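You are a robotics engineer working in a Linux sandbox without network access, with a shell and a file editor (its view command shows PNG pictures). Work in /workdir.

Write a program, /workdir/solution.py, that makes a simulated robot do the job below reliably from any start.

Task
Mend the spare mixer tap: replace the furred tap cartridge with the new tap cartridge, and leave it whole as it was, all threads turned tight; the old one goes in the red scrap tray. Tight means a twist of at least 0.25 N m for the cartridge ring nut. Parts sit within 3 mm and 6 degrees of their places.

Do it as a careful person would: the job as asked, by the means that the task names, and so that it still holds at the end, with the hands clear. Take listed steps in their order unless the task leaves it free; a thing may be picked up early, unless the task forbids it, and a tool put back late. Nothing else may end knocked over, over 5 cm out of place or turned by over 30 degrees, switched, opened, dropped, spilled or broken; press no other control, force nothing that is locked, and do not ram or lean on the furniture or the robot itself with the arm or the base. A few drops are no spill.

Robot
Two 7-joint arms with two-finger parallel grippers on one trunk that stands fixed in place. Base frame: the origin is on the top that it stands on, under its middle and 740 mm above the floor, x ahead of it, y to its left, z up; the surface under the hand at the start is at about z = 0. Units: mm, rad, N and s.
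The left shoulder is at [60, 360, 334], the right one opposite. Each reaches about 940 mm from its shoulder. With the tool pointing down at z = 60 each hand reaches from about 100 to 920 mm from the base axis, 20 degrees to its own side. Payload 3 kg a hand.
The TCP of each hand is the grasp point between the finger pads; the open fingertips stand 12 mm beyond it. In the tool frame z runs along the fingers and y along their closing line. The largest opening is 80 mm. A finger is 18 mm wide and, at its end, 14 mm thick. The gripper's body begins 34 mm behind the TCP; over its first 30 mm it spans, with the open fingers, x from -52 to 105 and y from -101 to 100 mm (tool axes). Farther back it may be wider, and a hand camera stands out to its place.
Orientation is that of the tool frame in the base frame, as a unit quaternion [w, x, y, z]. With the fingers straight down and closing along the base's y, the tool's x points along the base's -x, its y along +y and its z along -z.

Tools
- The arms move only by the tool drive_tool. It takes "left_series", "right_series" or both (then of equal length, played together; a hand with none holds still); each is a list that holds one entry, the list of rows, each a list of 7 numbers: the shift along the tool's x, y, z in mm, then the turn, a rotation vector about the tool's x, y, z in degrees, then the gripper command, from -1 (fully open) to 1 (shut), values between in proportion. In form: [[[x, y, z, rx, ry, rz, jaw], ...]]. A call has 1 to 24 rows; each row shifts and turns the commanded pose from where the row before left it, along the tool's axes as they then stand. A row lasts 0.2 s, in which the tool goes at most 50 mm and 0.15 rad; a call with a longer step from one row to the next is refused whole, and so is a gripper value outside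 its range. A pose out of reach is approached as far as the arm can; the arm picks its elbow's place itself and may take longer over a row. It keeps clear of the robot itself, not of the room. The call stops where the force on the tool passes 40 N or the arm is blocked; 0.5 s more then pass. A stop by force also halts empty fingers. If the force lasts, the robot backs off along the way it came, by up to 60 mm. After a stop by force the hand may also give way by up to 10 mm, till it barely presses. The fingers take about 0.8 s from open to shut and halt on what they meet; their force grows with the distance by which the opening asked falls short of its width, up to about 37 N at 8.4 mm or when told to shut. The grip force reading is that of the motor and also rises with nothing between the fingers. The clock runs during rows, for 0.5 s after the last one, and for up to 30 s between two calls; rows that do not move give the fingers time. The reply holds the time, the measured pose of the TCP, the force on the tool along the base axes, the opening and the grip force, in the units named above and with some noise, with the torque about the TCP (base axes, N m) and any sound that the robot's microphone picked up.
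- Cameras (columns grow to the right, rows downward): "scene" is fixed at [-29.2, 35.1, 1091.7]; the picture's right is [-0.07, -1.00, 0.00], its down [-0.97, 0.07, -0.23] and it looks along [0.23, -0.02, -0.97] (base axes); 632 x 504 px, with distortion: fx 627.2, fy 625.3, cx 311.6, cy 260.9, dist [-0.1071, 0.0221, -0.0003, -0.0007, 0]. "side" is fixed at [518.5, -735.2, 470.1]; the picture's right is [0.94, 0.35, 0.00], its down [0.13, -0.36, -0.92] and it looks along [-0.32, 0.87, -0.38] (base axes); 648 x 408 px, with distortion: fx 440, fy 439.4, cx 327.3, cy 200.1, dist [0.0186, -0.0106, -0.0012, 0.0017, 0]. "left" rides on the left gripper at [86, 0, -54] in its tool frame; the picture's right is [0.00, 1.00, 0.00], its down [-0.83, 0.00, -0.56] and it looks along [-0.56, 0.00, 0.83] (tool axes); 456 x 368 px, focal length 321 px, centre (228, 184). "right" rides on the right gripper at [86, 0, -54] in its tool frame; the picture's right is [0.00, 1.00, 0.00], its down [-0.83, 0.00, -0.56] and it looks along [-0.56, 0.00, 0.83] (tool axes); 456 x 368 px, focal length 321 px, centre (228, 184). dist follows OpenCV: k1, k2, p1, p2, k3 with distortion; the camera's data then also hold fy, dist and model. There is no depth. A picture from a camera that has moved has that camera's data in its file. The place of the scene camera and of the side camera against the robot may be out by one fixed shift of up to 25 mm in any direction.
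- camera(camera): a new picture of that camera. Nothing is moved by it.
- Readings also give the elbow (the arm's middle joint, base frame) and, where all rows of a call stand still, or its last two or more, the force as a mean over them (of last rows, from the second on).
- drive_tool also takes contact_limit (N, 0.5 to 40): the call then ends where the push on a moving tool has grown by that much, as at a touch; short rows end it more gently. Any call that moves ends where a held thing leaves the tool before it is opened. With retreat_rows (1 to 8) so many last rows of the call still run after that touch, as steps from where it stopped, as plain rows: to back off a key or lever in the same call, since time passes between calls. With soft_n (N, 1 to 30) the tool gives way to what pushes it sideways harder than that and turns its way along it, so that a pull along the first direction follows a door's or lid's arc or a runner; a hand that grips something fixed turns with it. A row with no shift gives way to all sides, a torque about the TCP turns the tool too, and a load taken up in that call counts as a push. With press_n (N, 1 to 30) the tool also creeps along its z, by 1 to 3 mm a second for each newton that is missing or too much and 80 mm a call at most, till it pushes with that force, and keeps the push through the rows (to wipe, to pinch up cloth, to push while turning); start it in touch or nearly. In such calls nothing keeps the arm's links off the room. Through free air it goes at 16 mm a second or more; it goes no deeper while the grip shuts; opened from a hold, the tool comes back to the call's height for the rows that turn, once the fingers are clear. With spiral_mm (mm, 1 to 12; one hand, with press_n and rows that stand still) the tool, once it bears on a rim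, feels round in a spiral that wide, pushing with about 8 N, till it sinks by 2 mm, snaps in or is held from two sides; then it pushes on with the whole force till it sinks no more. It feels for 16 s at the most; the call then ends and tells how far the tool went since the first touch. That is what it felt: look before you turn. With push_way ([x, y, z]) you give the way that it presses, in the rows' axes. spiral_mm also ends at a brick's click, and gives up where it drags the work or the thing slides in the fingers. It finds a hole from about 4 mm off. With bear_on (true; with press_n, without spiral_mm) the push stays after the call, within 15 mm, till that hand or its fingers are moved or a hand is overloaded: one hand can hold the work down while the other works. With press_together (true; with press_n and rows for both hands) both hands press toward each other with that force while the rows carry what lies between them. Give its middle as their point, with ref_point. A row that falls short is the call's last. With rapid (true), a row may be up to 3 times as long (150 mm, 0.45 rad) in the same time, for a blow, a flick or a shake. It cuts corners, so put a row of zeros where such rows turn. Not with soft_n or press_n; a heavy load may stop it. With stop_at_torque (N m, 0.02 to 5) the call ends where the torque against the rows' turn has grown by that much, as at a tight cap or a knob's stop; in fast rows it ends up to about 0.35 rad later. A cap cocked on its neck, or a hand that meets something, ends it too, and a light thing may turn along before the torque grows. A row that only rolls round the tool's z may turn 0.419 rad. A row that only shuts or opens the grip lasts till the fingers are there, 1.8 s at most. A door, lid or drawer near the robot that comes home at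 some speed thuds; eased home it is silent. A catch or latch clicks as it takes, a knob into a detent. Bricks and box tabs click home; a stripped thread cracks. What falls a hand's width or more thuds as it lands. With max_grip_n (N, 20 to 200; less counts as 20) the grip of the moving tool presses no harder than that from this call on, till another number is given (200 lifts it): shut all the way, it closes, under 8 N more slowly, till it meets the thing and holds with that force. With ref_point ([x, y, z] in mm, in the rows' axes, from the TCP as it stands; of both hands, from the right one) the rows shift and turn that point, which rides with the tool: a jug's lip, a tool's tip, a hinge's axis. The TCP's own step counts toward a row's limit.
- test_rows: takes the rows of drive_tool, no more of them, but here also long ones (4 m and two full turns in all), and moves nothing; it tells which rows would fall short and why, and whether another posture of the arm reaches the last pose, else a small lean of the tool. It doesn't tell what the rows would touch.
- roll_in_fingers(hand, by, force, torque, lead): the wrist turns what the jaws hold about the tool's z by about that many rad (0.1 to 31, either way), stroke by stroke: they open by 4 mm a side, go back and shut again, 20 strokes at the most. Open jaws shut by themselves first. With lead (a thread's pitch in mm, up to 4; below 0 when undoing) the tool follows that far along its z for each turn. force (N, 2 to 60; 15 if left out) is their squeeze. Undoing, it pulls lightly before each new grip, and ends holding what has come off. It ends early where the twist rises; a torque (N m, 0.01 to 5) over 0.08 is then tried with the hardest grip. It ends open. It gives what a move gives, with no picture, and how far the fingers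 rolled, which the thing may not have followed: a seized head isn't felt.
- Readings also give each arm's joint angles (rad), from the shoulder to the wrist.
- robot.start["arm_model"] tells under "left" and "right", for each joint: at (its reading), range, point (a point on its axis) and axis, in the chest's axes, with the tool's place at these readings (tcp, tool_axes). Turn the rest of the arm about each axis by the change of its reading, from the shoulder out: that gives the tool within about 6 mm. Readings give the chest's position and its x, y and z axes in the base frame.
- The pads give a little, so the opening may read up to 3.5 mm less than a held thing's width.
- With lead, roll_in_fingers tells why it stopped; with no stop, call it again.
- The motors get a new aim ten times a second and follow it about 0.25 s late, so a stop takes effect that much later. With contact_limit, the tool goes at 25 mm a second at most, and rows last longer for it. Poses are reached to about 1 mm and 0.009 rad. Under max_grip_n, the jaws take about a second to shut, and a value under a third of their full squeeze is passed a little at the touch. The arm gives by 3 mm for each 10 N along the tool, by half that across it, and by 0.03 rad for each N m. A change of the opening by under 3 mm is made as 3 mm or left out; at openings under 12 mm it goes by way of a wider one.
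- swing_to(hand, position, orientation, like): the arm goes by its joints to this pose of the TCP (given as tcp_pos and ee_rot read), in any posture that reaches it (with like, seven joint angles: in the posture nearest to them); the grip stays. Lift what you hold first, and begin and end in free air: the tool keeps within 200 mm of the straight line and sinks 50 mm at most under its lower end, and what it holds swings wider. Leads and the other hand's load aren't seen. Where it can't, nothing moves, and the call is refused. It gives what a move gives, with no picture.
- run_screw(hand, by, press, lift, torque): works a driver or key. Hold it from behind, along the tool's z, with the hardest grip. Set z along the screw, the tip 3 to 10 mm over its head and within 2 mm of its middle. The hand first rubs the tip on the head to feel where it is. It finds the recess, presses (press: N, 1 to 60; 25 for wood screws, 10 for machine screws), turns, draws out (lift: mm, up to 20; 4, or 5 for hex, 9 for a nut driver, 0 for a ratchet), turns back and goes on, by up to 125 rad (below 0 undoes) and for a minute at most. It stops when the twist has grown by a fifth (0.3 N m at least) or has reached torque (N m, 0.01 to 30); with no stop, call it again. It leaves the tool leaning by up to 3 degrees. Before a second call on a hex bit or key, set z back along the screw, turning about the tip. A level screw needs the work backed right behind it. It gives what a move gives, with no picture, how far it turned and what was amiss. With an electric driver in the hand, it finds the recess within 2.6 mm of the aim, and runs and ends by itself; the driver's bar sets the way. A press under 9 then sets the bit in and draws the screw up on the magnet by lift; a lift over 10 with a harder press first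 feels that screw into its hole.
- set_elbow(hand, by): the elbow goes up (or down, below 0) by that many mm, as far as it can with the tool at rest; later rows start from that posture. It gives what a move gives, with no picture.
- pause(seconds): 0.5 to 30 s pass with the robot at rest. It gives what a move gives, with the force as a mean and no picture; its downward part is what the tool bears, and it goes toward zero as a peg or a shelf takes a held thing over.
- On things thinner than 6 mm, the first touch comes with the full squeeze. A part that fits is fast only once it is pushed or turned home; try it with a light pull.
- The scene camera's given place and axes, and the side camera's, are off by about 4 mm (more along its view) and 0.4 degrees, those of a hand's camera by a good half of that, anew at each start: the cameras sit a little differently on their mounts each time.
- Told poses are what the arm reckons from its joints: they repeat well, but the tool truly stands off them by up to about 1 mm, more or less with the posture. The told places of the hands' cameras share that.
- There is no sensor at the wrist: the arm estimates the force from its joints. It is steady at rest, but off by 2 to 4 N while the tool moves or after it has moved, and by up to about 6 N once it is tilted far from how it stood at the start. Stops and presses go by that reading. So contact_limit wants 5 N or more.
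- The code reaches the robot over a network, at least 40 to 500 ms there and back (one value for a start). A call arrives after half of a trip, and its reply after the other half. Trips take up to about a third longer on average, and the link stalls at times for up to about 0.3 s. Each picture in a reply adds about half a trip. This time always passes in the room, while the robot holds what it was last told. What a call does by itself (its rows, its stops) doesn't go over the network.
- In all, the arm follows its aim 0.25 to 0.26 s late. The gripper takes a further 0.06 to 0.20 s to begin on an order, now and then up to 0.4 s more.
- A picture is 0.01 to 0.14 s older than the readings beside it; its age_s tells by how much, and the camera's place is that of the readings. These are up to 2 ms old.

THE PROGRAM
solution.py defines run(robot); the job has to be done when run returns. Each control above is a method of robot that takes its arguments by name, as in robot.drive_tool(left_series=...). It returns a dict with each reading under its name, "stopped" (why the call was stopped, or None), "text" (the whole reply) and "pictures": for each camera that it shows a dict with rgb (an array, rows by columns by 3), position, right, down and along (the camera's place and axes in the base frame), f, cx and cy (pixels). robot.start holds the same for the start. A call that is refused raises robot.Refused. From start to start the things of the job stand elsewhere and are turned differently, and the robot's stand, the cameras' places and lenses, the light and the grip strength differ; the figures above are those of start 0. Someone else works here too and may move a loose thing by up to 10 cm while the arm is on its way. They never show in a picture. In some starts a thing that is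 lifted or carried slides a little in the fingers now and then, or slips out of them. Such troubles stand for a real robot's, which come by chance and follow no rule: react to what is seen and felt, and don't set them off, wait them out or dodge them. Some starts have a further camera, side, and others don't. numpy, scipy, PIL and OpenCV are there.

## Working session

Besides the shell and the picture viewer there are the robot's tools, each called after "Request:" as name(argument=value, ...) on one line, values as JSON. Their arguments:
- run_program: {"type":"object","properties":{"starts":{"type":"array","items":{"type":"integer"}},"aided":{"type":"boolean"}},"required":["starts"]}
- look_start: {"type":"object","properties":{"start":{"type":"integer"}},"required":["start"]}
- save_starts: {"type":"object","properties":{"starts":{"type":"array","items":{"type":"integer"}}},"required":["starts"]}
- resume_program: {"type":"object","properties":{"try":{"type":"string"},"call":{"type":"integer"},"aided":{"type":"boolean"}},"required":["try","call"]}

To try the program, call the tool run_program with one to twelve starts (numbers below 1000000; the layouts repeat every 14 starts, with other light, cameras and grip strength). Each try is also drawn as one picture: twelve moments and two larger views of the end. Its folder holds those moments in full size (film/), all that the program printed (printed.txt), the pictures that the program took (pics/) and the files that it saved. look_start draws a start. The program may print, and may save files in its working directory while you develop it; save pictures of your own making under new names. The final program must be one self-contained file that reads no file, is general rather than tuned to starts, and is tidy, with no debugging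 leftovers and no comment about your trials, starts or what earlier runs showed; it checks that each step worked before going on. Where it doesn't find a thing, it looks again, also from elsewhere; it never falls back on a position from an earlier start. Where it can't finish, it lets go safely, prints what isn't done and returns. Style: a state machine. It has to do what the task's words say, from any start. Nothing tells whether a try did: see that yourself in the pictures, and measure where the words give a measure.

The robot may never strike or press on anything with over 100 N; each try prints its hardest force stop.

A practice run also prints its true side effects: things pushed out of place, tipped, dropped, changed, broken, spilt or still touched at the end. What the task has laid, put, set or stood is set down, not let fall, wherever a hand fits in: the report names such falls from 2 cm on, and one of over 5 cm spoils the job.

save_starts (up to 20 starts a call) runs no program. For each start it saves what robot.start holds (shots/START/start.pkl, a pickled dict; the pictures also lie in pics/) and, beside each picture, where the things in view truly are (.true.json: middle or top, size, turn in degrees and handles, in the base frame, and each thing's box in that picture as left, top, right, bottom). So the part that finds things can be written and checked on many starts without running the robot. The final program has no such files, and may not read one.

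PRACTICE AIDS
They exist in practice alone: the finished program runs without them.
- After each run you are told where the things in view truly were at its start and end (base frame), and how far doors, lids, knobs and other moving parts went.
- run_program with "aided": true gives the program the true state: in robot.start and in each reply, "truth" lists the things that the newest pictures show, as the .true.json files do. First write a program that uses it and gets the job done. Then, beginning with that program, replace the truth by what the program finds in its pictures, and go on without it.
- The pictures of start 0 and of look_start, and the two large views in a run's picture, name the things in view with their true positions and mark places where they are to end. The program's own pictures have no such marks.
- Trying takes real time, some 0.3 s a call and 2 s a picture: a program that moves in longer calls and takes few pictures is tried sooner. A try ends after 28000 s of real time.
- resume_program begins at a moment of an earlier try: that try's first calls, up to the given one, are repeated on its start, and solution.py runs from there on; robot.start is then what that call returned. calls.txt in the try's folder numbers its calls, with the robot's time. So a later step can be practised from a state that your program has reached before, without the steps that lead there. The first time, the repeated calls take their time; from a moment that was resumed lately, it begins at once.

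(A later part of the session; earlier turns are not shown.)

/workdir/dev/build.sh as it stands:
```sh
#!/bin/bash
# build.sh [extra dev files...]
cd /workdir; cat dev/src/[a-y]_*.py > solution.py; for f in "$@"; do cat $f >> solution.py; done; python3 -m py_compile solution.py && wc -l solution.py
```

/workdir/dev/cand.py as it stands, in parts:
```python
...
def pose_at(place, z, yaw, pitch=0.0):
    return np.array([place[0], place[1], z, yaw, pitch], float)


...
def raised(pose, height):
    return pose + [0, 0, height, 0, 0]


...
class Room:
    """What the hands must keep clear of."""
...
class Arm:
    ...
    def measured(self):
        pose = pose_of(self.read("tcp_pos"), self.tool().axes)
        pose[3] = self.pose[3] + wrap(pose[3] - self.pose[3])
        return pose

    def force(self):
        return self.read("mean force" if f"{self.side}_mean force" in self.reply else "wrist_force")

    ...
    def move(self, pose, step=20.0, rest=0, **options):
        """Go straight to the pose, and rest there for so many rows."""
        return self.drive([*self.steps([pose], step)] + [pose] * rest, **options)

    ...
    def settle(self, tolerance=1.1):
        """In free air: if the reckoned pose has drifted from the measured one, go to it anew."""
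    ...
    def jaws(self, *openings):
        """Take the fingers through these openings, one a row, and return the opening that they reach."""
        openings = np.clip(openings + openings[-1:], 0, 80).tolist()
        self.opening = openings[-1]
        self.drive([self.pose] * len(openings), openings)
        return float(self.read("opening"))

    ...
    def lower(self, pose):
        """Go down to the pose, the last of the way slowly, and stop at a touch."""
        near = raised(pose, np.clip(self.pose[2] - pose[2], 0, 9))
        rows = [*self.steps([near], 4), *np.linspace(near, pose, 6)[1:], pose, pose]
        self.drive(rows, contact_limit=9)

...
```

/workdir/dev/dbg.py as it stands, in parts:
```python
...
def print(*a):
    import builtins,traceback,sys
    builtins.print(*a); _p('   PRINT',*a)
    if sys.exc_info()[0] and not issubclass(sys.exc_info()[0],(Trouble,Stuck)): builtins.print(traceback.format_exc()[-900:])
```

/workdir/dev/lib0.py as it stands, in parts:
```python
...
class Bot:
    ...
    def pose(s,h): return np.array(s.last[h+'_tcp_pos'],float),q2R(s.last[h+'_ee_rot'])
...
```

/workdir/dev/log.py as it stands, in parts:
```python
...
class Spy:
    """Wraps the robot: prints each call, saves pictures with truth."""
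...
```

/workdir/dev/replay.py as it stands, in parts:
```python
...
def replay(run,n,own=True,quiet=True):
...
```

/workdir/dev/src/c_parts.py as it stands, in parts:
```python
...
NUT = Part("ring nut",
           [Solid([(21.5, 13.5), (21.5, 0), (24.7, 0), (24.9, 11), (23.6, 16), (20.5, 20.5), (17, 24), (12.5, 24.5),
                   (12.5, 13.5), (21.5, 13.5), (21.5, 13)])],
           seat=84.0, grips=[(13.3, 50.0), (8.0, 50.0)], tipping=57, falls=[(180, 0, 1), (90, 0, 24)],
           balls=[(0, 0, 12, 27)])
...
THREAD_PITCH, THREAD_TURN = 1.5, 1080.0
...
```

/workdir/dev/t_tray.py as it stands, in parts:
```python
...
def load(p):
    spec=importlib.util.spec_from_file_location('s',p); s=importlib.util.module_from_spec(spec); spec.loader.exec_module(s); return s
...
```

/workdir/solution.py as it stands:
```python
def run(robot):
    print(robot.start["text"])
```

```bash
cd /workdir && grep -H "passed i\|passed its" runs/*/dbg.txt | cut -c1-200 | head -30; echo; grep -n -B4 -A3 "238 drive" runs/055_start81/dbg.txt | cut -c1-220; cat dev/src/c_parts.py | sed -n 1,140p
```

```text
runs/033_start29/dbg.txt:  70 drive l t104 [353.9 340.   97.7] -109.1 -0.1 F[ 0.7 -0.2  1.2] Mz0.02 o49.1 g30 q3 0.8 stopped in row 1 (left hand): the force on the tool passed i ['stops so far: 1, the
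runs/037_start29/dbg.txt:  2 drive l t105 [353.9 339.9  97.8] -109.0 0.0 F[ 0.7 -0.5  1.5] Mz-0.03 o49.1 g30 q3 0.8 stopped in row 1 (left hand): the force on the tool passed i ['stops so far: 1, the 
runs/037_start29/dbg.txt:  8 drive l t113 [353.8 339.7  97.7] -109.6 -0.2 F[1.8 0.6 1.5] Mz0.03 o49.1 g30 q3 0.8 stopped in row 1 (left hand): the force on the tool passed i ['stops so far: 2, the har
runs/037_start29/dbg.txt:  11 drive l t117 [353.7 339.7  97.8] -109.7 -0.2 F[ 2.9 -0.4  1.7] Mz0.07 o49.1 g30 q3 0.8 stopped in row 1 (left hand): the force on the tool passed i ['stops so far: 3, the
runs/037_start29/dbg.txt:  20 drive l t130 [353.8 339.3  97.6] -109.5 -0.1 F[ 1.3 -0.5  1.1] Mz-0.09 o49.1 g30 q3 0.9 stopped in row 1 (left hand): the force on the tool passed i ['stops so far: 4, th
runs/049_start58/dbg.txt:   PRINT park: the right arm was stopped: stopped in row 2 (right hand): the force on the tool passed its limit at 40 N (the readings are from after the stop); the commanded p
runs/051_start58/dbg.txt:  550 swing r t1006 [194.2 277.9 119.9] 149.5 -3.4 F[ 2.7 -0.1  0.1] Mz-0.13 o79.7 g0 q3 0.9 stopped (right hand): the force on the tool passed its limit ['stops so far: 1, th
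runs/051_start58/dbg.txt:   PRINT Giving up: the right arm has met something: stopped (right hand): the force on the tool passed its limit at 40 N (the readings are from after the stop); the commanded
runs/055_start81/dbg.txt:  268 drive l t392 [352.4 340.   99.6] -109.0 -0.1 F[-0.8  0.1  0.6] Mz0.12 o63.4 g0 q3 0.7 stopped in row 1 (left hand): the force on the tool passed i ['stops so far: 2, the
runs/055_start81/dbg.txt:   PRINT tighten: the left arm was stopped: stopped in row 1 (left hand): the force on the tool passed its limit at 40 N (the readings are from after the stop); the commanded 
runs/058_start109/dbg.txt:  114 drive l t192 [354.3 340.  101.5] 11.3 0.5 F[  8.    8.3 -14. ] Mz-0.19 o49.2 g41 q3 1.2 stopped in row 3 (left hand): the force on the tool passed i ['stops so far: 1, 
runs/058_start109/dbg.txt:   PRINT unscrew: the left arm was stopped: stopped in row 3 (left hand): the force on the tool passed its limit at 43 N (the readings are from after the stop); the commanded
runs/058_start109/dbg.txt:  128 drive l t221 [354.4 340.1 101.8] 10.9 0.3 F[ 16.7  11.3 -21.6] Mz-0.06 o48.8 g41 q3 1.2 stopped in row 3 (left hand): the force on the tool passed i ['stops so far: 2, 
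runs/058_start109/dbg.txt:   PRINT unscrew: the left arm was stopped: stopped in row 3 (left hand): the force on the tool passed its limit at 46 N (the readings are from after the stop); the commanded
runs/058_start109/dbg.txt:  356 drive l t646 [353.1 341.6  98. ] -109.6 -0.1 F[-1.6  1.6  1.6] Mz-0.11 o53.0 g0 q3 -1.2 stopped in row 1 (left hand): the force on the tool passed i ['stops so far: 3, 
runs/058_start109/dbg.txt:   PRINT tighten: the left arm was stopped: stopped in row 1 (left hand): the force on the tool passed its limit at 67 N (the readings are from after the stop); the commanded
runs/059_start109/dbg.txt:  332 roll_ l t596 [353.5 340.8  97.9] -67.0 0.1 F[ 1.9  3.  -3.1] Mz-0.05 o66.5 g0 q3 0.7 the force on the tool passed its limit at 58 N (the readings ['stops so far: 1, the
runs/090_start295/dbg.txt:  323 drive l t577 [353.2 339.4  97. ] -32.2 -0.2 F[-5.  -2.2  5.3] Mz-0.21 o48.7 g32 q3 1.1 stopped in row 6 (left hand): the force on the tool passed i ['stops so far: 1, t
runs/091_start319/dbg.txt:  291 roll_ l t451 [354.7 339.4  97.7] -68.1 -0.3 F[ 2.9  1.9 -2.9] Mz-0.08 o74.1 g0 q3 0.8 the force on the tool passed its limit at 62 N (the readings ['stops so far: 1, th
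runs/091_start319/dbg.txt:  292 roll_ l t455 [354.3 339.   97.7] -71.2 -0.4 F[ 0.5  3.2 -2.6] Mz-0.09 o64.2 g0 q3 0.7 the force on the tool passed its limit at 44 N (the readings ['stops so far: 2, th
runs/095_start109/dbg.txt:  355 roll_ l t629 [354.2 339.5  97.5] -8.9 0.0 F[-0.2  2.2  1.4] Mz-0.04 o69.7 g0 q3 -0.7 the force on the tool passed its limit at 40 N (the readings ['stops so far: 1, the

237-    234 see_held  [-0.6  0.4 13.5] up -0.1 share 0.08
238-  235 drive l t339 [353.  338.7 147.5] 10.9 -0.0 F[-0.  -1.1  0.3] Mz0.22 o48.8 g38 q3 0.6  
239-  236 drive l t340 [353.3 339.5 147.2] 10.9 -0.0 F[-0.3 -1.   1. ] Mz0.19 o48.8 g38 q3 0.6  
240-  237 drive l t341 [354.5 339.1 148. ] 10.9 -0.4 F[-0.3 -0.1 -0.3] Mz0.11 o48.8 g38 q3 0.6  
241:  238 drive l t344 [353.7 339.6 101.8] 10.9 -0.3 F[ 1.7  2.7 -8.4] Mz0.02 o48.8 g38 q3 0.7 stopped in row 17 (left hand): the force on the tool passed  ['stops so far: 1, the hardest at 44 N']
242-  239 drive l t346 [353.7 339.6 101.8] 10.9 -0.4 F[-5.5  0.5 14. ] Mz-0.02 o48.8 g37 q3 0.7  ['stops so far: 1, the hardest at 44 N']
243-  240 drive l t347 [353.7 339.6 101.8] 10.9 -0.4 F[-0.5  0.3  1.7] Mz0.0 o48.8 g38 q3 0.7  ['stops so far: 1, the hardest at 44 N']
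244-  241 drive l t349 [353.5 339.5 101.1] 10.9 -0.3 F[ 0.1  0.1 -0.3] Mz0.03 o74.8 g0 q3 0.7  ['stops so far: 1, the hardest at 44 N']
# ------------------------------------------------------------------------------------ shapes

CHANCE = 0.15           # the share of its edges that a thing may seem to show where it is not
SEEN = 0.22             # the share from which on it counts as seen
GLIMPSED = 0.17         # the same for a thing that is seen from two sides
FLAT = (5, 5, 0, 0, 0, 5)       # leeways for a fit: on a level surface, and any way at all
FREE = (5, 5, 5, 9, 9, 9)
MOUNT_ERROR = np.array([2.0, 2.0, 2.0, 0.2, 0.2, 0.2])


class Lie:
    """How a thing lies: the middle of its foot, and its axes (front, side, own up) as columns."""

    def __init__(self, foot, axes=np.eye(3)):
        self.foot, self.axes = np.array(foot, float), axes

    @classmethod
    def standing(cls, place, z=0.0, heading=0.0):
        return cls(point(place, z), np.stack([level(heading), level(heading + 90), UP], axis=1))

    @property
    def heading(self):
        return bearing(self.axes[:, 1]) - 90

    @property
    def tilt(self):
        return np.degrees(np.arccos(np.clip(self.axes[2, 2], -1, 1)))

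    def at(self, points):
        return self.foot + np.asarray(points, float) @ self.axes.T

    @classmethod
    def of_tool(cls, pose):
        return cls(pose[:3], tool_axes(pose))

    def local(self, points):
        return (points - self.foot) @ self.axes

    def out_of(self, frame):
        """This lie, given within that frame, as it is outside of it."""
        return Lie(frame.at(self.foot), frame.axes @ self.axes)

    def within(self, frame):
        return Lie(frame.local(self.foot), frame.axes.T @ self.axes)

    def nudged(self, change):
        """Turned about the origin by the last three numbers, and shifted by the first three."""
        return self.out_of(Lie(change[:3], Rotation.from_rotvec(change[3:], degrees=True).as_matrix()))


class Solid:
    """A profile of (radius, height) corners, swept round an upright axis or round a rectangle."""

    SPACING = 3.0

    def __init__(self, profile, half=(0.0, 0.0), ahead=0.0, slope=0.0):
        self.half, self.ahead, self.slope, self.base = np.array(half, float), ahead, slope, 0.0
        profile = np.array(profile, float)
        self.mask = np.zeros((600, 200), np.uint8)
        cv2.fillPoly(self.mask, [np.rint(4 * profile).astype(np.int32)], 1)
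        self.mask = cv2.erode(self.mask, disc(2))

        arc = max(int(profile[:, 0].max() / 2.2), 5)
        track = []              # place, outward direction, turn and straight length of each piece of the sweep
        for quarter, corner in enumerate([(1, 1), (-1, 1), (-1, -1), (1, -1)]):
            corner, side = point(self.half * corner, 0), 2 * half[quarter % 2]
            track += [(corner, 90 * (quarter + (n + 0.5) / arc), 90 / arc, 0) for n in range(arc)]
            pieces = int(np.ceil(side / (1.5 * self.SPACING)))
            track += [(corner + side * (n + 0.5) / pieces * level(90 * quarter + 180), 90 * quarter + 90, 0,
                       side / pieces) for n in range(pieces)]
        runs = np.diff(profile, axis=0)
        normals = unit(runs[:, ::-1] * [1, -1])
        edges = []              # place, run, the normals on either side, and whether it is a crease
        for place, angle, turn, straight in track:
            def swept(flat, aside=0.0):
                return flat[0] * level(angle + aside) + flat[1] * UP

            for corner, before, after in zip(profile[1:], normals, normals[1:]):
                run = (straight + corner[0] * np.radians(turn)) * level(angle + 90)
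                edges.append((place + swept(corner), run, swept(before), swept(after), before @ after < 0.75))
            for corner, run, normal in zip(profile, runs, normals) if turn else ():
                pieces = int(np.ceil(np.linalg.norm(run) / self.SPACING)) * (normal[0] > 0.2)
                edges += [(place + swept(corner + run * (n + 0.5) / pieces), swept(run) / pieces,
                           swept(normal, -turn / 2), swept(normal, turn / 2), False) for n in range(pieces)]
        self.places, self.runs, self.before, self.after, self.crease = map(np.array, zip(*edges))
        for vectors in (self.places, self.runs):
            vectors[:, 2] += slope * vectors[:, 0]
        self.places[:, 0] += ahead

    def lifted(self, height):
        solid = copy(self)
        solid.places, solid.base = self.places + height * UP, height
        return solid

    def holds(self, points):
        x, y, z = points[..., 0] - self.ahead, points[..., 1], points[..., 2] - self.base
        radius = np.hypot(np.maximum(abs(x) - self.half[0], 0), np.maximum(abs(y) - self.half[1], 0))
        cells = np.rint(4 * np.array([z - self.slope * x, radius])).astype(int)
        return self.mask[np.clip(cells[0], 0, 599), np.clip(cells[1], 0, 199)] & (cells[0] > 1)


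class Outline:
    """The edges that a thing made of these solids shows in a view, when it lies so."""

    def __init__(self, solids, lie, view):
        eye, places, runs = lie.local(view.origin), [], []
        for solid in solids:
            before, after = (np.array([solid.before, solid.after]) * (eye - solid.places)).sum(axis=2) > 0
            shown = (before != after) | (solid.crease & before)
            places.append(solid.places[shown])
            runs.append(solid.runs[shown])
        places, runs = np.vstack(places), np.vstack(runs)
        rays = places + np.geomspace(1, 140, 32)[:, None, None] * unit(eye - places)
        pixels = view.project(lie.at(places))
        shown = ~np.any([solid.holds(rays) for solid in solids], axis=(0, 1))
        shown &= ((pixels > 2) & (pixels < np.array(view.rgb.shape[1::-1]) - 3)).all(axis=1)
        run = (view.project(lie.at(places + runs)) - pixels)[shown] @ [1, 1j] + 1e-9
        spots = pixels[shown] @ [1, 1j]
        gaps = (spots[:, None] - spots) * abs(run) / run
        crowd = ((abs(gaps.real) <= abs(run) / 2) & (abs(gaps.imag) < 2)).sum(axis=1)
        self.view, self.places = view, places[shown]
        self.lengths, self.across = abs(run) / crowd, -np.conj(run) / run

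    def found(self, points, blurred=False):
        """How well the picture shows each piece of edge, if the pieces are at these points."""
        return (self.view.sample(self.view.edges[blurred], points) * self.across).real

    def match(self, points, blurred=False):
        return self.found(points, blurred) @ self.lengths

    def gain(self, lie):
        """The pixels of edge that the picture shows, beyond what it would by chance."""
        return self.match(lie.at(self.places)) - CHANCE * self.lengths.sum()

    def share(self, lie):
        """The share of the edges that the picture shows, among those of the direction that does worst."""
        weights = self.lengths * (1 + (self.across * np.exp(0.25j * np.pi * np.arange(8))[:, None]).real) ** 2
        points = lie.at(self.places)
        return (weights @ self.found(points) / (weights @ self.view.sample(self.view.kept, points) + 20)).min()
```

Request:
resume_program(try="108_start365", call=327)

```text
start 365: the program ran to its end; ended at 470 s after 0 calls; force stops 1, the hardest at 40 N; side effects: none; picture: runs/122_start365/film.png
truly, at the start (base frame, mm): new tap cartridge middle [250.0, 476.0, 34.0], turned -90.0 degrees; cartridge ring nut middle [354.0, 339.0, 96.0], turned 135.0 degrees; mixer lever middle [377.0, 363.0, 129.0], turned 135.0 degrees; scrap dish top [162.0, 190.0, 4.0], turned 37.0 degrees; leaflet middle [380.0, 26.0, 133.0], turned -134.0 degrees
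truly, at the end (base frame, mm): new tap cartridge middle [375.0, 551.0, 17.0], turned -86.0 degrees; cartridge ring nut middle [563.0, 466.0, 13.0], turned -84.0 degrees; mixer lever middle [520.0, 530.0, 16.0], turned 110.0 degrees; furred tap cartridge middle [167.0, 210.0, 38.0], turned 39.0 degrees; scrap dish top [162.0, 190.0, 4.0], turned 37.0 degrees; leaflet middle [380.0, 26.0, 133.0], turned -134.0 degrees; hobby tool box middle [902.0, 286.0, 62.0], turned -135.0 degrees; hobby tool box lid middle [901.0, 287.0, 167.0], turned to -0.0 degrees (shut 0.0, open 105.0)
truly, parts that move: hobby tool box lid turns from 0 (shut) to 105 (open) degrees: -0 at the start, -0 to -0 on the way, -0 at the end
t: 470.3
left_tcp_pos: [562.6, 467.5, 12.0]
left_ee_rot: [0.002, 0.247, 0.969, 0.0]
left_wrist_force: [-0.8, 0.9, 2.2]
left_mean force: [-1.74, 2.09, 8.23]
left_ft_torque: [-0.25, 0.09, -0.09]
left_opening: 56.2
left_gripper_force: 0.4
left_joint angles: [-0.517, 0.567, 0.246, 2.285, -0.412, 0.328, -0.415]
left_elbow: [275.9, 460.1, 558.0]
right_tcp_pos: [382.0, -90.2, 429.7]
right_ee_rot: [-0.002, -0.344, 0.939, -0.002]
right_wrist_force: [1.2, -1.0, 0.3]
right_mean force: [1.17, -1.07, 0.24]
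right_ft_torque: [0.01, 0.15, 0.07]
right_opening: 79.9
right_gripper_force: 0.0
right_joint angles: [0.675, -0.438, 0.019, 2.265, 0.007, 1.318, -0.01]
right_elbow: [13.2, -395.9, 655.0]
left joints allow a turn about the tool's z of: [3.665, -3.491]
chest position: [0.1, 0.1, 334.0]
chest axes: [[1.0, 0.0, 0.0], [0.0, 1.0, 0.0], [0.0, 0.0, 1.0]]
stops so far: 1, the hardest at 40 N
stopped in row 1 (left hand): the force on the tool passed its limit at 40 N (the readings are from after the stop); the commanded pose is now the measured one
```

```bash
cd /workdir && grep -n "^NUT\|^THREAD\|^NEW\|^OLD\|^LEVER\|^MOUTH\|^STEM\|^TAP\|^CARTRIDGE" -A3 dev/src/c_parts.py | cut -c1-170 | head -70; cat dev/exp_roll2.py | head -50
cat > dev/exp_nut.py <<'E'

def run(robot):
    r=Spy(robot,False); arm=Arm(r,'left',Room()); arm.opening=75.0
    yaw=arm.pose[3]; axis=np.array([353.5,339.4])
    z=NUT.seat+NUT.grip+THREAD_PITCH*THREAD_TURN/360
    arm.move(pose_at(axis,z,yaw),step=8,rest=2,contact_limit=12); arm.settle(0.8)
    arm.grip=arm.jaws(NUT.width+6,NUT.width+3,NUT.width,NUT.width-3,0,0)
    def off():
        for turn in (10,25):
            arm.move(pose_at(arm.pose,z,yaw+turn),rest=1)
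            z0=arm.measured()[2]; arm.move(raised(arm.pose,4.5),rest=3)
            if arm.measured()[2]>z0+3 and arm.force()[2]>-5: break
        arm.move(pose_at(axis,147.5,yaw),step=4,rest=1)
    for d in [(0,0),(1.5,0),(-1.5,0),(0,1.5),(0,-1.5),(2.5,0),(-2.5,0),(0,2.5),(0,-2.5),(1.5,1.5),(-1.5,-1.5),(-1.5,1.5),(1.5,-1.5)]:
        try:
            off()
            arm.move(pose_at(axis+d,147.5,yaw),rest=2); arm.settle(0.5)
            before=arm.measured()
            arm.lower(pose_at(axis+d,z-1,yaw))
            print(d,before,arm.measured(),arm.force(),(arm.reply['stopped'] or '')[:90])
        except Trouble as t: print(d,'TROUBLE',str(t)[:150])
E
dev/build.sh dev/log.py dev/dbg.py dev/exp_nut.py
```

```text
238:TAP = [Solid([(0, 18), (26.8, 18), (23.2, 22), (23.2, 78.2), (20.5, 78.2), (20.5, 94.5), (19, 94.5),
239-              (19, 61), (0, 61)]),
240-       Solid([(0, 0), (1, 0), (1, 6.5), (0, 6.5)], half=(77.9, 57.7)),
241-       Solid([(0, 6.5), (11.9, 6.5), (11.9, 13), (10.7, 16.1), (8.1, 17.9), (0, 18)], half=(37.4, 33))]
242:CARTRIDGE = [(17.4, 34.3), (16.6, 35.1), (12, 35.1), (12, 47.8), (10.8, 49), (4.7, 49), (4.7, 66), (3.6, 67.5), (0, 68)]
243:LEVER = Part("lever",
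244-             [Solid([(0, 0), (20.7, 0), (20.4, 22.4), (17.2, 24.8), (12, 26.8), (0, 27.5)]),
245-              Solid([(0, 22.5), (9.2, 22.5), (10.7, 24), (10.7, 25.3), (9.2, 26.8), (0, 26.8)],
246-                    half=(28.4, 0), ahead=49.1, slope=0.12)],
--
250:NUT = Part("ring nut",
251-           [Solid([(21.5, 13.5), (21.5, 0), (24.7, 0), (24.9, 11), (23.6, 16), (20.5, 20.5), (17, 24), (12.5, 24.5),
252-                   (12.5, 13.5), (21.5, 13.5), (21.5, 13)])],
253-           seat=84.0, grips=[(13.3, 50.0), (8.0, 50.0)], tipping=57, falls=[(180, 0, 1), (90, 0, 24)],
--
255:OLD = Part("old cartridge", [Solid([(0, 0), (16.5, 0), (17.4, 1.1)] + CARTRIDGE)],
256-           seat=61.0, grips=[(50.3, 24.0), (52.8, 24.0), (20.0, 35.0)], tipping=28, falls=[(90, 0, 36)],
257-           balls=[(0, 0, 18, 23), (0, 0, 54, 20)])
258:NEW = Part("new cartridge", [Solid([(0, 0), (16.5, 0), (17.3, 1.1), (17.3, 8.7), (17.4, 8.7)] + CARTRIDGE)],
259-           seat=OLD.seat, grips=OLD.grips, tipping=OLD.tipping, falls=OLD.falls, balls=OLD.balls)
260:MOUTH, STEM_TOP = 95.0, 129.0
261:THREAD_PITCH, THREAD_TURN = 1.5, 1080.0
262-
263-
264-def assembly(parts):


def run(robot):
    room=Room(); arm=Arm(robot,'left',room); arm.opening=66.
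    home=arm.measured().copy()
    def show(tag):
        r=arm.reply
        print(tag,np.round(arm.measured(),1),'o',r['left_opening'],'q',np.round(r['left_joint angles'],3)[[2,3,6]],'elbow',r['left_elbow'][2],r.get('fingers rolled'),r.get('strokes'),(r['stopped'] or '')[4:46],flush=True)
    for k in range(30):
        dz=(-20,-40,-40)[k%3]
        try:
            arm.jaws(66); arm.move(pose_at(home,97.5,-60.)); arm.settle(0.5); arm.raise_elbow()
            arm.jaws(56,52,48,0,0)
            arm.move(pose_at(home,97.7,10.),rest=1); arm.slacken(); arm.jaws(66); arm.raise_elbow(); arm.settle(0.5)
            arm.call('set_elbow',hand='left',by=dz); show(f'{k} lowered {dz}')
            arm.settle(0.5)
            arm.jaws(56,52,48,0,0)
            for _ in range(3):
                t=arm.roll(by=6.0,force=60,torque=0.5,lead=1.5); show(f'    roll')
                if t: break
        except Trouble as t: print(t)
2138 solution.py
```

Request:
resume_program(try="108_start365", call=351)

```text
start 365: the program ran to its end; ended at 665 s after 95 calls; force stops 0; side effects: mixer nut is still touched; picture: runs/123_start365/film.png
truly, at the start (base frame, mm): new tap cartridge middle [250.0, 476.0, 34.0], turned -90.0 degrees; cartridge ring nut middle [354.0, 339.0, 96.0], turned 135.0 degrees; mixer lever middle [377.0, 363.0, 129.0], turned 135.0 degrees; scrap dish top [162.0, 190.0, 4.0], turned 37.0 degrees; leaflet middle [380.0, 26.0, 133.0], turned -134.0 degrees
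truly, at the end (base frame, mm): new tap cartridge middle [353.0, 339.0, 95.0], turned -140.0 degrees; cartridge ring nut middle [353.0, 338.0, 106.0], turned -85.0 degrees; mixer lever middle [520.0, 530.0, 16.0], turned 110.0 degrees; furred tap cartridge middle [167.0, 210.0, 38.0], turned 39.0 degrees; scrap dish top [162.0, 190.0, 4.0], turned 37.0 degrees; red scrap tray middle [162.0, 190.0, 13.0], turned 37.0 degrees; leaflet middle [380.0, 26.0, 133.0], turned -134.0 degrees
(0, 0) [353.2 339.5 147.4   0.9  -0.1] [354.5 339.5 101.6   0.8   0. ] [ 1.3  1.6 -2.8] stopped in row 16 (left hand): the force on the tool changed by as much as was asked; the 
(1.5, 0) [354.8 339.7 147.4   0.3  -0.3] [354.7 339.6 102.3   0.3  -0.3] [-0.6  1.2  0.5] stopped in row 16 (left hand): the force on the tool changed by as much as was asked; the 
(-1.5, 0) [352.  339.2 147.9   0.5   0.1] [354.  339.5 103.3   0.5   0.2] [ 0.3  1.1 -0.1] stopped in row 16 (left hand): the force on the tool changed by as much as was asked; the 
(0, 1.5) [353.8 341.2 148.1   0.5  -0.1] [354.1 339.5 102.4   0.8   0.1] [-0.9  0.  -0.6] stopped in row 16 (left hand): the force on the tool changed by as much as was asked; the 
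(0, -1.5) [354.1 337.8 147.7   0.6  -0. ] [354.2 338.  109.    0.6   0. ] [-0.6 -0.1  0.1] stopped in row 13 (left hand): the force on the tool changed by as much as was asked; the 
(2.5, 0) [356.1 339.7 147.6   0.5  -0. ] [355.9 339.8 108.9   0.5  -0. ] [-0.7  1.2  0. ] stopped in row 13 (left hand): the force on the tool changed by as much as was asked; the 
(-2.5, 0) [350.8 339.2 147.1   0.7   0.1] [351.1 339.5 109.1   0.8   0.2] [-0.3  0.5 -1.3] stopped in row 13 (left hand): the force on the tool changed by as much as was asked; the 
(0, 2.5) [352.8 342.  147.5   0.7   0.2] [353.4 341.6 109.    0.7   0.1] [-2.2 -1.7  0.7] stopped in row 13 (left hand): the force on the tool changed by as much as was asked; the 
(0, -2.5) [353.  336.6 147.3   0.7  -0.1] [353.6 337.1 110.1   0.7  -0.1] [0.2 1.1 1.7] stopped in row 12 (left hand): the force on the tool changed by as much as was asked; the 
(1.5, 1.5) [355.4 340.2 148.3   0.8   0.5] [355.1 340.  101.5   0.7   0.2] [-2.2 -3.5  2. ] 
(-1.5, -1.5) [352.1 338.1 147.7   0.5  -0.2] [351.7 337.  109.    0.5  -0.2] [-0.7  0.7 -0.9] stopped in row 12 (left hand): the force on the tool changed by as much as was asked; the 
(-1.5, 1.5) [352.3 340.6 147.6   0.5  -0.2] [353.8 339.8 105.4   0.5  -0.2] [-0.4  0.8  0.1] stopped in row 16 (left hand): the force on the tool changed by as much as was asked; the 
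(1.5, -1.5) [355.  338.  147.5   0.7  -0.2] [354.9 338.5 104.    0.7  -0.2] [-0.4  1.7 -1.3] stopped in row 16 (left hand): the force on the tool changed by as much as was asked; the
```

```bash
cd /workdir && head -8 runs/123_start365/dbg.txt | cut -c1-200; grep -c "stops so far" runs/123_start365/dbg.txt; python3 - <<'E'
import pickle
s=pickle.load(open('runs/123_start365/replay.pkl','rb')); print(s['text'])
def rd(f): return [(float(l.split()[1]),l.split()[3]) for l in open(f)]
a=rd('runs/108_start365/calls.txt')
for name in ('109','110','111','123'):
    b=rd(f'runs/{name}_start365/calls.txt')
    print(name,[(i+1,a[i][1][:5],round(a[i][0]-a[i-1][0],1),round(b[i][0]-b[i-1][0],1)) for i in range(1,min(len(b),351)) if abs((a[i][0]-a[i-1][0])-(b[i][0]-b[i-1][0]))>0.15])
E
```

```text
  1 drive l t502 [353.2 339.8 101.9] 0.7 0.1 F[0.5 0.9 0.1] Mz0.2 o75.1 g0 q3 0.8  ['stops so far: 1, the hardest at 137 N']
  2 drive l t504 [353.4 339.4 101.7] 1.0 0.1 F[0.3 0.4 0.1] Mz0.16 o48.8 g28 q3 0.8  ['stops so far: 1, the hardest at 137 N']
  3 drive l t505 [354.7 339.7 101.6] 9.8 0.2 F[ 3.1  3.  -0.3] Mz-0.49 o49.2 g28 q3 0.8  ['stops so far: 1, the hardest at 137 N']
  4 drive l t507 [354.  339.9 106.1] 11.0 0.2 F[ 2.6  1.1 -1.5] Mz-0.21 o49.2 g29 q3 0.8  ['stops so far: 1, the hardest at 137 N']
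  5 drive l t510 [353.2 339.5 147.5] 0.9 -0.1 F[-0.6  0.8 -1.1] Mz-0.15 o49.2 g29 q3 0.7  ['stops so far: 1, the hardest at 137 N']
  6 drive l t511 [353.2 339.5 147.4] 0.9 -0.1 F[-0.6  0.7 -1.2] Mz-0.16 o49.2 g29 q3 0.7  ['stops so far: 1, the hardest at 137 N']
  7 drive l t515 [354.5 339.5 101.6] 0.8 0.0 F[ 1.3  1.6 -2.8] Mz-0.05 o49.2 g29 q3 0.7 stopped in row 16 (left hand): the force on the tool changed ['stops so far: 1, the hardest at 137 N']
   PRINT (0, 0) [353.2 339.5 147.4   0.9  -0.1] [354.5 339.5 101.6   0.8   0. ] [ 1.3  1.6 -2.8] stopped in row 16 (left hand): the force on the tool changed by as much as was asked; the 
95
t: 498.3
left_tcp_pos: [353.0, 339.7, 167.2]
left_ee_rot: [0.001, -0.006, 1.0, 0.0]
left_wrist_force: [-1.5, 1.1, -0.4]
left_ft_torque: [-0.15, -0.01, -0.04]
left_opening: 75.1
left_gripper_force: 0.2
left_joint angles: [-0.274, -0.51, 0.461, 3.033, 0.391, 0.606, -0.18]
left_elbow: [-15.9, 299.8, 645.8]
right_tcp_pos: [381.9, -90.1, 429.8]
right_ee_rot: [-0.002, -0.344, 0.939, -0.002]
right_wrist_force: [0.9, -0.2, -0.2]
right_ft_torque: [-0.16, -0.1, -0.01]
right_opening: 79.9
right_gripper_force: 0.1
right_joint angles: [0.675, -0.438, 0.019, 2.265, 0.007, 1.318, -0.01]
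right_elbow: [13.0, -395.8, 655.0]
chest position: [0.1, 0.1, 334.0]
chest axes: [[1.0, 0.0, 0.0], [0.0, 1.0, 0.0], [0.0, 0.0, 1.0]]
stops so far: 1, the hardest at 137 N
109 []
110 []
111 []
123 []
```

```bash
cd /workdir && dev/build.sh dev/log.py dev/dbg.py
```

```text
2117 solution.py
```

Request:
run_program(starts=[365,375,379,389,393,403,407,417,421,431,435,445])

```text
start 365: the program ran to its end; ended at 602 s after 400 calls; force stops 0; side effects: none; picture: runs/124_start365/film.png
truly, at the start (base frame, mm): new tap cartridge middle [250.0, 476.0, 34.0], turned -90.0 degrees; cartridge ring nut middle [354.0, 339.0, 96.0], turned 135.0 degrees; mixer lever middle [377.0, 363.0, 129.0], turned 135.0 degrees; scrap dish top [162.0, 190.0, 4.0], turned 37.0 degrees; leaflet middle [380.0, 26.0, 133.0], turned -134.0 degrees
truly, at the end (base frame, mm): new tap cartridge middle [354.0, 339.0, 95.0], turned -126.0 degrees; cartridge ring nut middle [354.0, 339.0, 96.0], turned -109.0 degrees; mixer lever middle [377.0, 364.0, 129.0], turned 136.0 degrees; furred tap cartridge middle [167.0, 206.0, 38.0], turned 54.0 degrees; scrap dish top [162.0, 190.0, 4.0], turned 37.0 degrees; leaflet middle [380.0, 26.0, 133.0], turned -134.0 degrees; third socket switch middle [356.0, -434.0, 287.0], turned to -7.0 degrees (shut -7.0, open 7.0); fourth socket switch middle [335.0, -455.0, 287.0], turned to 7.0 degrees (shut -7.0, open 7.0)
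truly, parts that move: third socket switch turns from -7 (shut) to 7 (open) degrees: -7 at the start, -7 to -7 on the way, -7 at the end; fourth socket switch turns from -7 (shut) to 7 (open) degrees: 7 at the start, 7 to 7 on the way, 7 at the end; hobby tool box lid turns from 0 (shut) to 105 (open) degrees: -0 at the start, -0 to -0 on the way, -0 at the end
park: the part has slipped
Looking for the ring nut.
Looking for the new cartridge.
The tap has its new cartridge, and the old one is in the scrap tray.

start 375: the program ran to its end; ended at 676 s after 440 calls; force stops 0; side effects: none; picture: runs/124_start375/film.png
truly, at the start (base frame, mm): new tap cartridge middle [280.0, 215.0, 34.0], turned -126.0 degrees; cartridge ring nut middle [354.0, 339.0, 96.0], turned 135.0 degrees; mixer lever middle [377.0, 363.0, 129.0], turned 135.0 degrees; scrap dish top [158.0, 157.0, 4.0], turned -112.0 degrees; leaflet middle [417.0, 32.0, 133.0], turned -151.0 degrees; hobby tool box lid middle [901.0, 287.0, 167.0], turned to -0.0 degrees (shut 0.0, open 105.0)
truly, at the end (base frame, mm): new tap cartridge middle [354.0, 339.0, 95.0], turned -81.0 degrees; cartridge ring nut middle [354.0, 339.0, 96.0], turned -109.0 degrees; mixer lever middle [377.0, 364.0, 129.0], turned 135.0 degrees; furred tap cartridge middle [156.0, 165.0, 38.0], turned 78.0 degrees; scrap dish top [158.0, 157.0, 4.0], turned -112.0 degrees; third socket switch middle [356.0, -434.0, 287.0], turned to -7.0 degrees (shut -7.0, open 7.0); fourth socket switch middle [335.0, -455.0, 287.0], turned to 7.0 degrees (shut -7.0, open 7.0); leaflet middle [417.0, 32.0, 133.0], turned -151.0 degrees
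truly, parts that move: hobby tool box lid turns from 0 (shut) to 105 (open) degrees: -0 at the start, -0 to -0 on the way, -0 at the end; third socket switch turns from -7 (shut) to 7 (open) degrees: -7 at the start, -7 to -7 on the way, -7 at the end; fourth socket switch turns from -7 (shut) to 7 (open) degrees: 7 at the start, 7 to 7 on the way, 7 at the end
park: the part has slipped
Looking for the lever.
Looking for the lever.
Looking for the lever.
Looking for the lever.
The tap has its new cartridge, and the old one is in the scrap tray.

start 379: the program ran to its end; ended at 648 s after 375 calls; force stops 0; side effects: none; picture: runs/124_start379/film.png
truly, at the start (base frame, mm): new tap cartridge middle [250.0, 476.0, 34.0], turned -90.0 degrees; cartridge ring nut middle [354.0, 339.0, 96.0], turned 135.0 degrees; mixer lever middle [377.0, 363.0, 129.0], turned 135.0 degrees; scrap dish top [162.0, 190.0, 4.0], turned 37.0 degrees; leaflet middle [380.0, 26.0, 133.0], turned -134.0 degrees; hobby tool box lid middle [901.0, 287.0, 167.0], turned to -0.0 degrees (shut 0.0, open 105.0)
truly, at the end (base frame, mm): new tap cartridge middle [354.0, 340.0, 95.0], turned -134.0 degrees; cartridge ring nut middle [354.0, 339.0, 97.0], turned -94.0 degrees; mixer lever middle [378.0, 363.0, 129.0], turned 134.0 degrees; furred tap cartridge middle [163.0, 203.0, 38.0], turned 42.0 degrees; scrap dish top [162.0, 190.0, 4.0], turned 37.0 degrees; leaflet middle [380.0, 26.0, 133.0], turned -134.0 degrees; third socket switch middle [356.0, -434.0, 287.0], turned to -7.0 degrees (shut -7.0, open 7.0); fourth socket switch middle [335.0, -455.0, 287.0], turned to 7.0 degrees (shut -7.0, open 7.0)
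truly, parts that move: hobby tool box lid turns from 0 (shut) to 105 (open) degrees: -0 at the start, -0 to -0 on the way, -0 at the end; third socket switch turns from -7 (shut) to 7 (open) degrees: -7 at the start, -7 to -7 on the way, -7 at the end; fourth socket switch turns from -7 (shut) to 7 (open) degrees: 7 at the start, 7 to 7 on the way, 7 at the end
The tap has its new cartridge, and the old one is in the scrap tray.

start 389: the program ran to its end; ended at 492 s after 346 calls; force stops 0; side effects: none; picture: runs/124_start389/film.png
truly, at the start (base frame, mm): new tap cartridge middle [280.0, 215.0, 34.0], turned -126.0 degrees; cartridge ring nut middle [354.0, 339.0, 96.0], turned 135.0 degrees; mixer lever middle [377.0, 363.0, 129.0], turned 135.0 degrees; scrap dish top [158.0, 157.0, 4.0], turned -112.0 degrees; leaflet middle [417.0, 32.0, 133.0], turned -151.0 degrees
truly, at the end (base frame, mm): cartridge ring nut middle [354.0, 339.0, 96.0], turned -113.0 degrees; mixer lever middle [378.0, 363.0, 129.0], turned 135.0 degrees; furred tap cartridge middle [156.0, 174.0, 38.0], turned 77.0 degrees; scrap dish top [158.0, 157.0, 4.0], turned -112.0 degrees; third socket switch middle [356.0, -434.0, 287.0], turned to -7.0 degrees (shut -7.0, open 7.0); fourth socket switch middle [335.0, -455.0, 287.0], turned to 7.0 degrees (shut -7.0, open 7.0); leaflet middle [417.0, 32.0, 133.0], turned -151.0 degrees
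truly, parts that move: third socket switch turns from -7 (shut) to 7 (open) degrees: -7 at the start, -7 to -7 on the way, -7 at the end; fourth socket switch turns from -7 (shut) to 7 (open) degrees: 7 at the start, 7 to 7 on the way, 7 at the end; hobby tool box lid turns from 0 (shut) to 105 (open) degrees: -0 at the start, -0 to -0 on the way, -0 at the end
The tap has its new cartridge, and the old one is in the scrap tray.

start 393: the program ran to its end; ended at 554 s after 373 calls; force stops 0; side effects: none; picture: runs/124_start393/film.png
truly, at the start (base frame, mm): new tap cartridge middle [250.0, 476.0, 34.0], turned -90.0 degrees; cartridge ring nut middle [354.0, 339.0, 96.0], turned 135.0 degrees; mixer lever middle [377.0, 363.0, 129.0], turned 135.0 degrees; scrap dish top [162.0, 190.0, 4.0], turned 37.0 degrees; leaflet middle [380.0, 26.0, 133.0], turned -134.0 degrees
truly, at the end (base frame, mm): new tap cartridge middle [353.0, 340.0, 95.0], turned -109.0 degrees; cartridge ring nut middle [354.0, 339.0, 97.0], turned -112.0 degrees; mixer lever middle [377.0, 363.0, 129.0], turned 135.0 degrees; furred tap cartridge middle [169.0, 209.0, 38.0], turned 49.0 degrees; scrap dish top [162.0, 190.0, 4.0], turned 37.0 degrees; third socket switch middle [356.0, -434.0, 287.0], turned to -7.0 degrees (shut -7.0, open 7.0); fourth socket switch middle [335.0, -455.0, 287.0], turned to 7.0 degrees (shut -7.0, open 7.0); leaflet middle [380.0, 26.0, 133.0], turned -134.0 degrees
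truly, parts that move: third socket switch turns from -7 (shut) to 7 (open) degrees: -7 at the start, -7 to -7 on the way, -7 at the end; fourth socket switch turns from -7 (shut) to 7 (open) degrees: 7 at the start, 7 to 7 on the way, 7 at the end; hobby tool box lid turns from 0 (shut) to 105 (open) degrees: -0 at the start, -0 to -0 on the way, -0 at the end
The tap has its new cartridge, and the old one is in the scrap tray.

start 403: the program ran to its end; ended at 531 s after 341 calls; force stops 0; side effects: none; picture: runs/124_start403/film.png
truly, at the start (base frame, mm): new tap cartridge middle [280.0, 215.0, 34.0], turned -126.0 degrees; cartridge ring nut middle [354.0, 339.0, 96.0], turned 135.0 degrees; mixer lever middle [377.0, 363.0, 129.0], turned 135.0 degrees; scrap dish top [158.0, 157.0, 4.0], turned -112.0 degrees; leaflet middle [417.0, 32.0, 133.0], turned -151.0 degrees
truly, at the end (base frame, mm): new tap cartridge middle [353.0, 340.0, 95.0], turned -80.0 degrees; cartridge ring nut middle [354.0, 339.0, 96.0], turned -105.0 degrees; mixer lever middle [377.0, 364.0, 129.0], turned 137.0 degrees; furred tap cartridge middle [154.0, 173.0, 38.0], turned 66.0 degrees; scrap dish top [158.0, 157.0, 4.0], turned -112.0 degrees; third socket switch middle [356.0, -434.0, 287.0], turned to -7.0 degrees (shut -7.0, open 7.0); fourth socket switch middle [335.0, -455.0, 287.0], turned to 7.0 degrees (shut -7.0, open 7.0); leaflet middle [417.0, 32.0, 133.0], turned -151.0 degrees
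truly, parts that move: third socket switch turns from -7 (shut) to 7 (open) degrees: -7 at the start, -7 to -7 on the way, -7 at the end; fourth socket switch turns from -7 (shut) to 7 (open) degrees: 7 at the start, 7 to 7 on the way, 7 at the end; hobby tool box lid turns from 0 (shut) to 105 (open) degrees: -0 at the start, -0 to -0 on the way, -0 at the end
The tap has its new cartridge, and the old one is in the scrap tray.

start 407: the program ran to its end; ended at 588 s after 368 calls; force stops 0; side effects: none; picture: runs/124_start407/film.png
truly, at the start (base frame, mm): new tap cartridge middle [250.0, 476.0, 34.0], turned -90.0 degrees; cartridge ring nut middle [354.0, 339.0, 96.0], turned 135.0 degrees; mixer lever middle [377.0, 363.0, 129.0], turned 135.0 degrees; scrap dish top [162.0, 190.0, 4.0], turned 37.0 degrees; leaflet middle [380.0, 26.0, 133.0], turned -134.0 degrees
truly, at the end (base frame, mm): new tap cartridge middle [490.0, 593.0, 17.0], turned 120.0 degrees; cartridge ring nut middle [524.0, 521.0, 13.0], turned -93.0 degrees; mixer lever middle [399.0, 571.0, 16.0], turned 150.0 degrees; furred tap cartridge middle [163.0, 209.0, 38.0], turned 50.0 degrees; scrap dish top [162.0, 190.0, 4.0], turned 37.0 degrees; third socket switch middle [356.0, -434.0, 287.0], turned to -7.0 degrees (shut -7.0, open 7.0); fourth socket switch middle [335.0, -455.0, 287.0], turned to 7.0 degrees (shut -7.0, open 7.0); leaflet middle [380.0, 26.0, 133.0], turned -134.0 degrees
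truly, parts that move: third socket switch turns from -7 (shut) to 7 (open) degrees: -7 at the start, -7 to -7 on the way, -7 at the end; fourth socket switch turns from -7 (shut) to 7 (open) degrees: 7 at the start, 7 to 7 on the way, 7 at the end; hobby tool box lid turns from 0 (shut) to 105 (open) degrees: -0 at the start, -0 to -0 on the way, -0 at the end
fetch: the part has slipped
Looking for the new cartridge.
mount: the part has slipped
Looking for the new cartridge.
Looking for the new cartridge.
Looking for the new cartridge.
Giving up: there is no room for the new cartridge.
Not done: the new cartridge is not fitted; the ring nut is not fitted; the lever is not fitted

start 417: the program ran to its end; ended at 630 s after 339 calls; force stops 0; side effects: none; picture: runs/124_start417/film.png
truly, at the start (base frame, mm): new tap cartridge middle [280.0, 215.0, 34.0], turned -126.0 degrees; cartridge ring nut middle [354.0, 339.0, 96.0], turned 135.0 degrees; mixer lever middle [377.0, 363.0, 129.0], turned 135.0 degrees; scrap dish top [158.0, 157.0, 4.0], turned -112.0 degrees; leaflet middle [417.0, 32.0, 133.0], turned -151.0 degrees
truly, at the end (base frame, mm): new tap cartridge middle [353.0, 340.0, 95.0], turned -81.0 degrees; cartridge ring nut middle [354.0, 339.0, 96.0], turned -103.0 degrees; mixer lever middle [377.0, 363.0, 129.0], turned 135.0 degrees; furred tap cartridge middle [158.0, 166.0, 38.0], turned 73.0 degrees; scrap dish top [158.0, 157.0, 4.0], turned -112.0 degrees; third socket switch middle [356.0, -434.0, 287.0], turned to -7.0 degrees (shut -7.0, open 7.0); fourth socket switch middle [335.0, -455.0, 287.0], turned to 7.0 degrees (shut -7.0, open 7.0); leaflet middle [417.0, 32.0, 133.0], turned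 -151.0 degrees
truly, parts that move: third socket switch turns from -7 (shut) to 7 (open) degrees: -7 at the start, -7 to -7 on the way, -7 at the end; fourth socket switch turns from -7 (shut) to 7 (open) degrees: 7 at the start, 7 to 7 on the way, 7 at the end; hobby tool box lid turns from 0 (shut) to 105 (open) degrees: -0 at the start, -0 to -0 on the way, -0 at the end
The tap has its new cartridge, and the old one is in the scrap tray.

start 421: the program ran to its end; ended at 701 s after 386 calls; force stops 0; side effects: none; picture: runs/124_start421/film.png
truly, at the start (base frame, mm): new tap cartridge middle [250.0, 476.0, 34.0], turned -90.0 degrees; cartridge ring nut middle [354.0, 339.0, 96.0], turned 135.0 degrees; mixer lever middle [377.0, 363.0, 129.0], turned 135.0 degrees; furred tap cartridge middle [354.0, 339.0, 95.0], turned 135.0 degrees; scrap dish top [162.0, 190.0, 4.0], turned 37.0 degrees; leaflet middle [380.0, 26.0, 133.0], turned -134.0 degrees
truly, at the end (base frame, mm): new tap cartridge middle [354.0, 340.0, 95.0], turned -136.0 degrees; cartridge ring nut middle [354.0, 339.0, 97.0], turned -93.0 degrees; mixer lever middle [378.0, 363.0, 129.0], turned 135.0 degrees; furred tap cartridge middle [162.0, 207.0, 38.0], turned 46.0 degrees; scrap dish top [162.0, 190.0, 4.0], turned 37.0 degrees; leaflet middle [380.0, 26.0, 133.0], turned -134.0 degrees; third socket switch middle [356.0, -434.0, 287.0], turned to -7.0 degrees (shut -7.0, open 7.0); fourth socket switch middle [335.0, -455.0, 287.0], turned to 7.0 degrees (shut -7.0, open 7.0)
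truly, parts that move: third socket switch turns from -7 (shut) to 7 (open) degrees: -7 at the start, -7 to -7 on the way, -7 at the end; fourth socket switch turns from -7 (shut) to 7 (open) degrees: 7 at the start, 7 to 7 on the way, 7 at the end; hobby tool box lid turns from 0 (shut) to 105 (open) degrees: -0 at the start, -0 to -0 on the way, -0 at the end
The tap has its new cartridge, and the old one is in the scrap tray.

start 431: the program ran to its end; ended at 506 s after 346 calls; force stops 0; side effects: none; picture: runs/124_start431/film.png
truly, at the start (base frame, mm): new tap cartridge middle [280.0, 215.0, 34.0], turned -126.0 degrees; cartridge ring nut middle [354.0, 339.0, 96.0], turned 135.0 degrees; mixer lever middle [377.0, 363.0, 129.0], turned 135.0 degrees; scrap dish top [158.0, 157.0, 4.0], turned -112.0 degrees; leaflet middle [417.0, 32.0, 133.0], turned -151.0 degrees; hobby tool box lid middle [901.0, 287.0, 167.0], turned to -0.0 degrees (shut 0.0, open 105.0)
truly, at the end (base frame, mm): new tap cartridge middle [354.0, 339.0, 95.0], turned -81.0 degrees; cartridge ring nut middle [354.0, 339.0, 96.0], turned -102.0 degrees; mixer lever middle [377.0, 364.0, 129.0], turned 136.0 degrees; furred tap cartridge middle [156.0, 171.0, 38.0], turned 69.0 degrees; scrap dish top [158.0, 157.0, 4.0], turned -112.0 degrees; leaflet middle [417.0, 32.0, 133.0], turned -151.0 degrees; fourth socket switch middle [335.0, -455.0, 287.0], turned to 7.0 degrees (shut -7.0, open 7.0)
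truly, parts that move: hobby tool box lid turns from 0 (shut) to 105 (open) degrees: -0 at the start, -0 to -0 on the way, -0 at the end; fourth socket switch turns from -7 (shut) to 7 (open) degrees: 7 at the start, 7 to 7 on the way, 7 at the end
The tap has its new cartridge, and the old one is in the scrap tray.

start 435: the program ran to its end; ended at 618 s after 381 calls; force stops 0; side effects: none; picture: runs/124_start435/film.png
truly, at the start (base frame, mm): new tap cartridge middle [250.0, 476.0, 34.0], turned -90.0 degrees; cartridge ring nut middle [354.0, 339.0, 96.0], turned 135.0 degrees; mixer lever middle [377.0, 363.0, 129.0], turned 135.0 degrees; scrap dish top [162.0, 190.0, 4.0], turned 37.0 degrees; leaflet middle [380.0, 26.0, 133.0], turned -134.0 degrees
truly, at the end (base frame, mm): new tap cartridge middle [354.0, 340.0, 95.0], turned -100.0 degrees; cartridge ring nut middle [354.0, 339.0, 97.0], turned -110.0 degrees; mixer lever middle [378.0, 363.0, 129.0], turned 135.0 degrees; furred tap cartridge middle [160.0, 216.0, 38.0], turned 70.0 degrees; scrap dish top [162.0, 190.0, 4.0], turned 37.0 degrees; third socket switch middle [356.0, -434.0, 287.0], turned to -7.0 degrees (shut -7.0, open 7.0); fourth socket switch middle [335.0, -455.0, 287.0], turned to 7.0 degrees (shut -7.0, open 7.0); leaflet middle [380.0, 26.0, 133.0], turned -134.0 degrees
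truly, parts that move: third socket switch turns from -7 (shut) to 7 (open) degrees: -7 at the start, -7 to -7 on the way, -7 at the end; fourth socket switch turns from -7 (shut) to 7 (open) degrees: 7 at the start, 7 to 7 on the way, 7 at the end; hobby tool box lid turns from 0 (shut) to 105 (open) degrees: -0 at the start, -0 to -0 on the way, -0 at the end
Looking for the new cartridge.
fetch: the fingers closed to 0 mm, not on the new cartridge
The tap has its new cartridge, and the old one is in the scrap tray.

start 445: the program ran to its end; ended at 535 s after 347 calls; force stops 0; side effects: none; picture: runs/124_start445/film.png
truly, at the start (base frame, mm): new tap cartridge middle [280.0, 215.0, 34.0], turned -126.0 degrees; cartridge ring nut middle [354.0, 339.0, 96.0], turned 135.0 degrees; mixer lever middle [377.0, 363.0, 129.0], turned 135.0 degrees; scrap dish top [158.0, 157.0, 4.0], turned -112.0 degrees; leaflet middle [417.0, 32.0, 133.0], turned -151.0 degrees; hobby tool box lid middle [901.0, 287.0, 167.0], turned to -0.0 degrees (shut 0.0, open 105.0)
truly, at the end (base frame, mm): new tap cartridge middle [354.0, 339.0, 95.0], turned -101.0 degrees; cartridge ring nut middle [354.0, 339.0, 97.0], turned -107.0 degrees; mixer lever middle [378.0, 363.0, 129.0], turned 134.0 degrees; furred tap cartridge middle [150.0, 168.0, 38.0], turned 75.0 degrees; scrap dish top [158.0, 157.0, 4.0], turned -112.0 degrees; fourth socket switch middle [335.0, -455.0, 287.0], turned to 7.0 degrees (shut -7.0, open 7.0); leaflet middle [417.0, 32.0, 133.0], turned -151.0 degrees
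truly, parts that move: hobby tool box lid turns from 0 (shut) to 105 (open) degrees: -0 at the start, -0 to -0 on the way, -0 at the end; fourth socket switch turns from -7 (shut) to 7 (open) degrees: 7 at the start, 7 to 7 on the way, 7 at the end
The tap has its new cartridge, and the old one is in the scrap tray.
```

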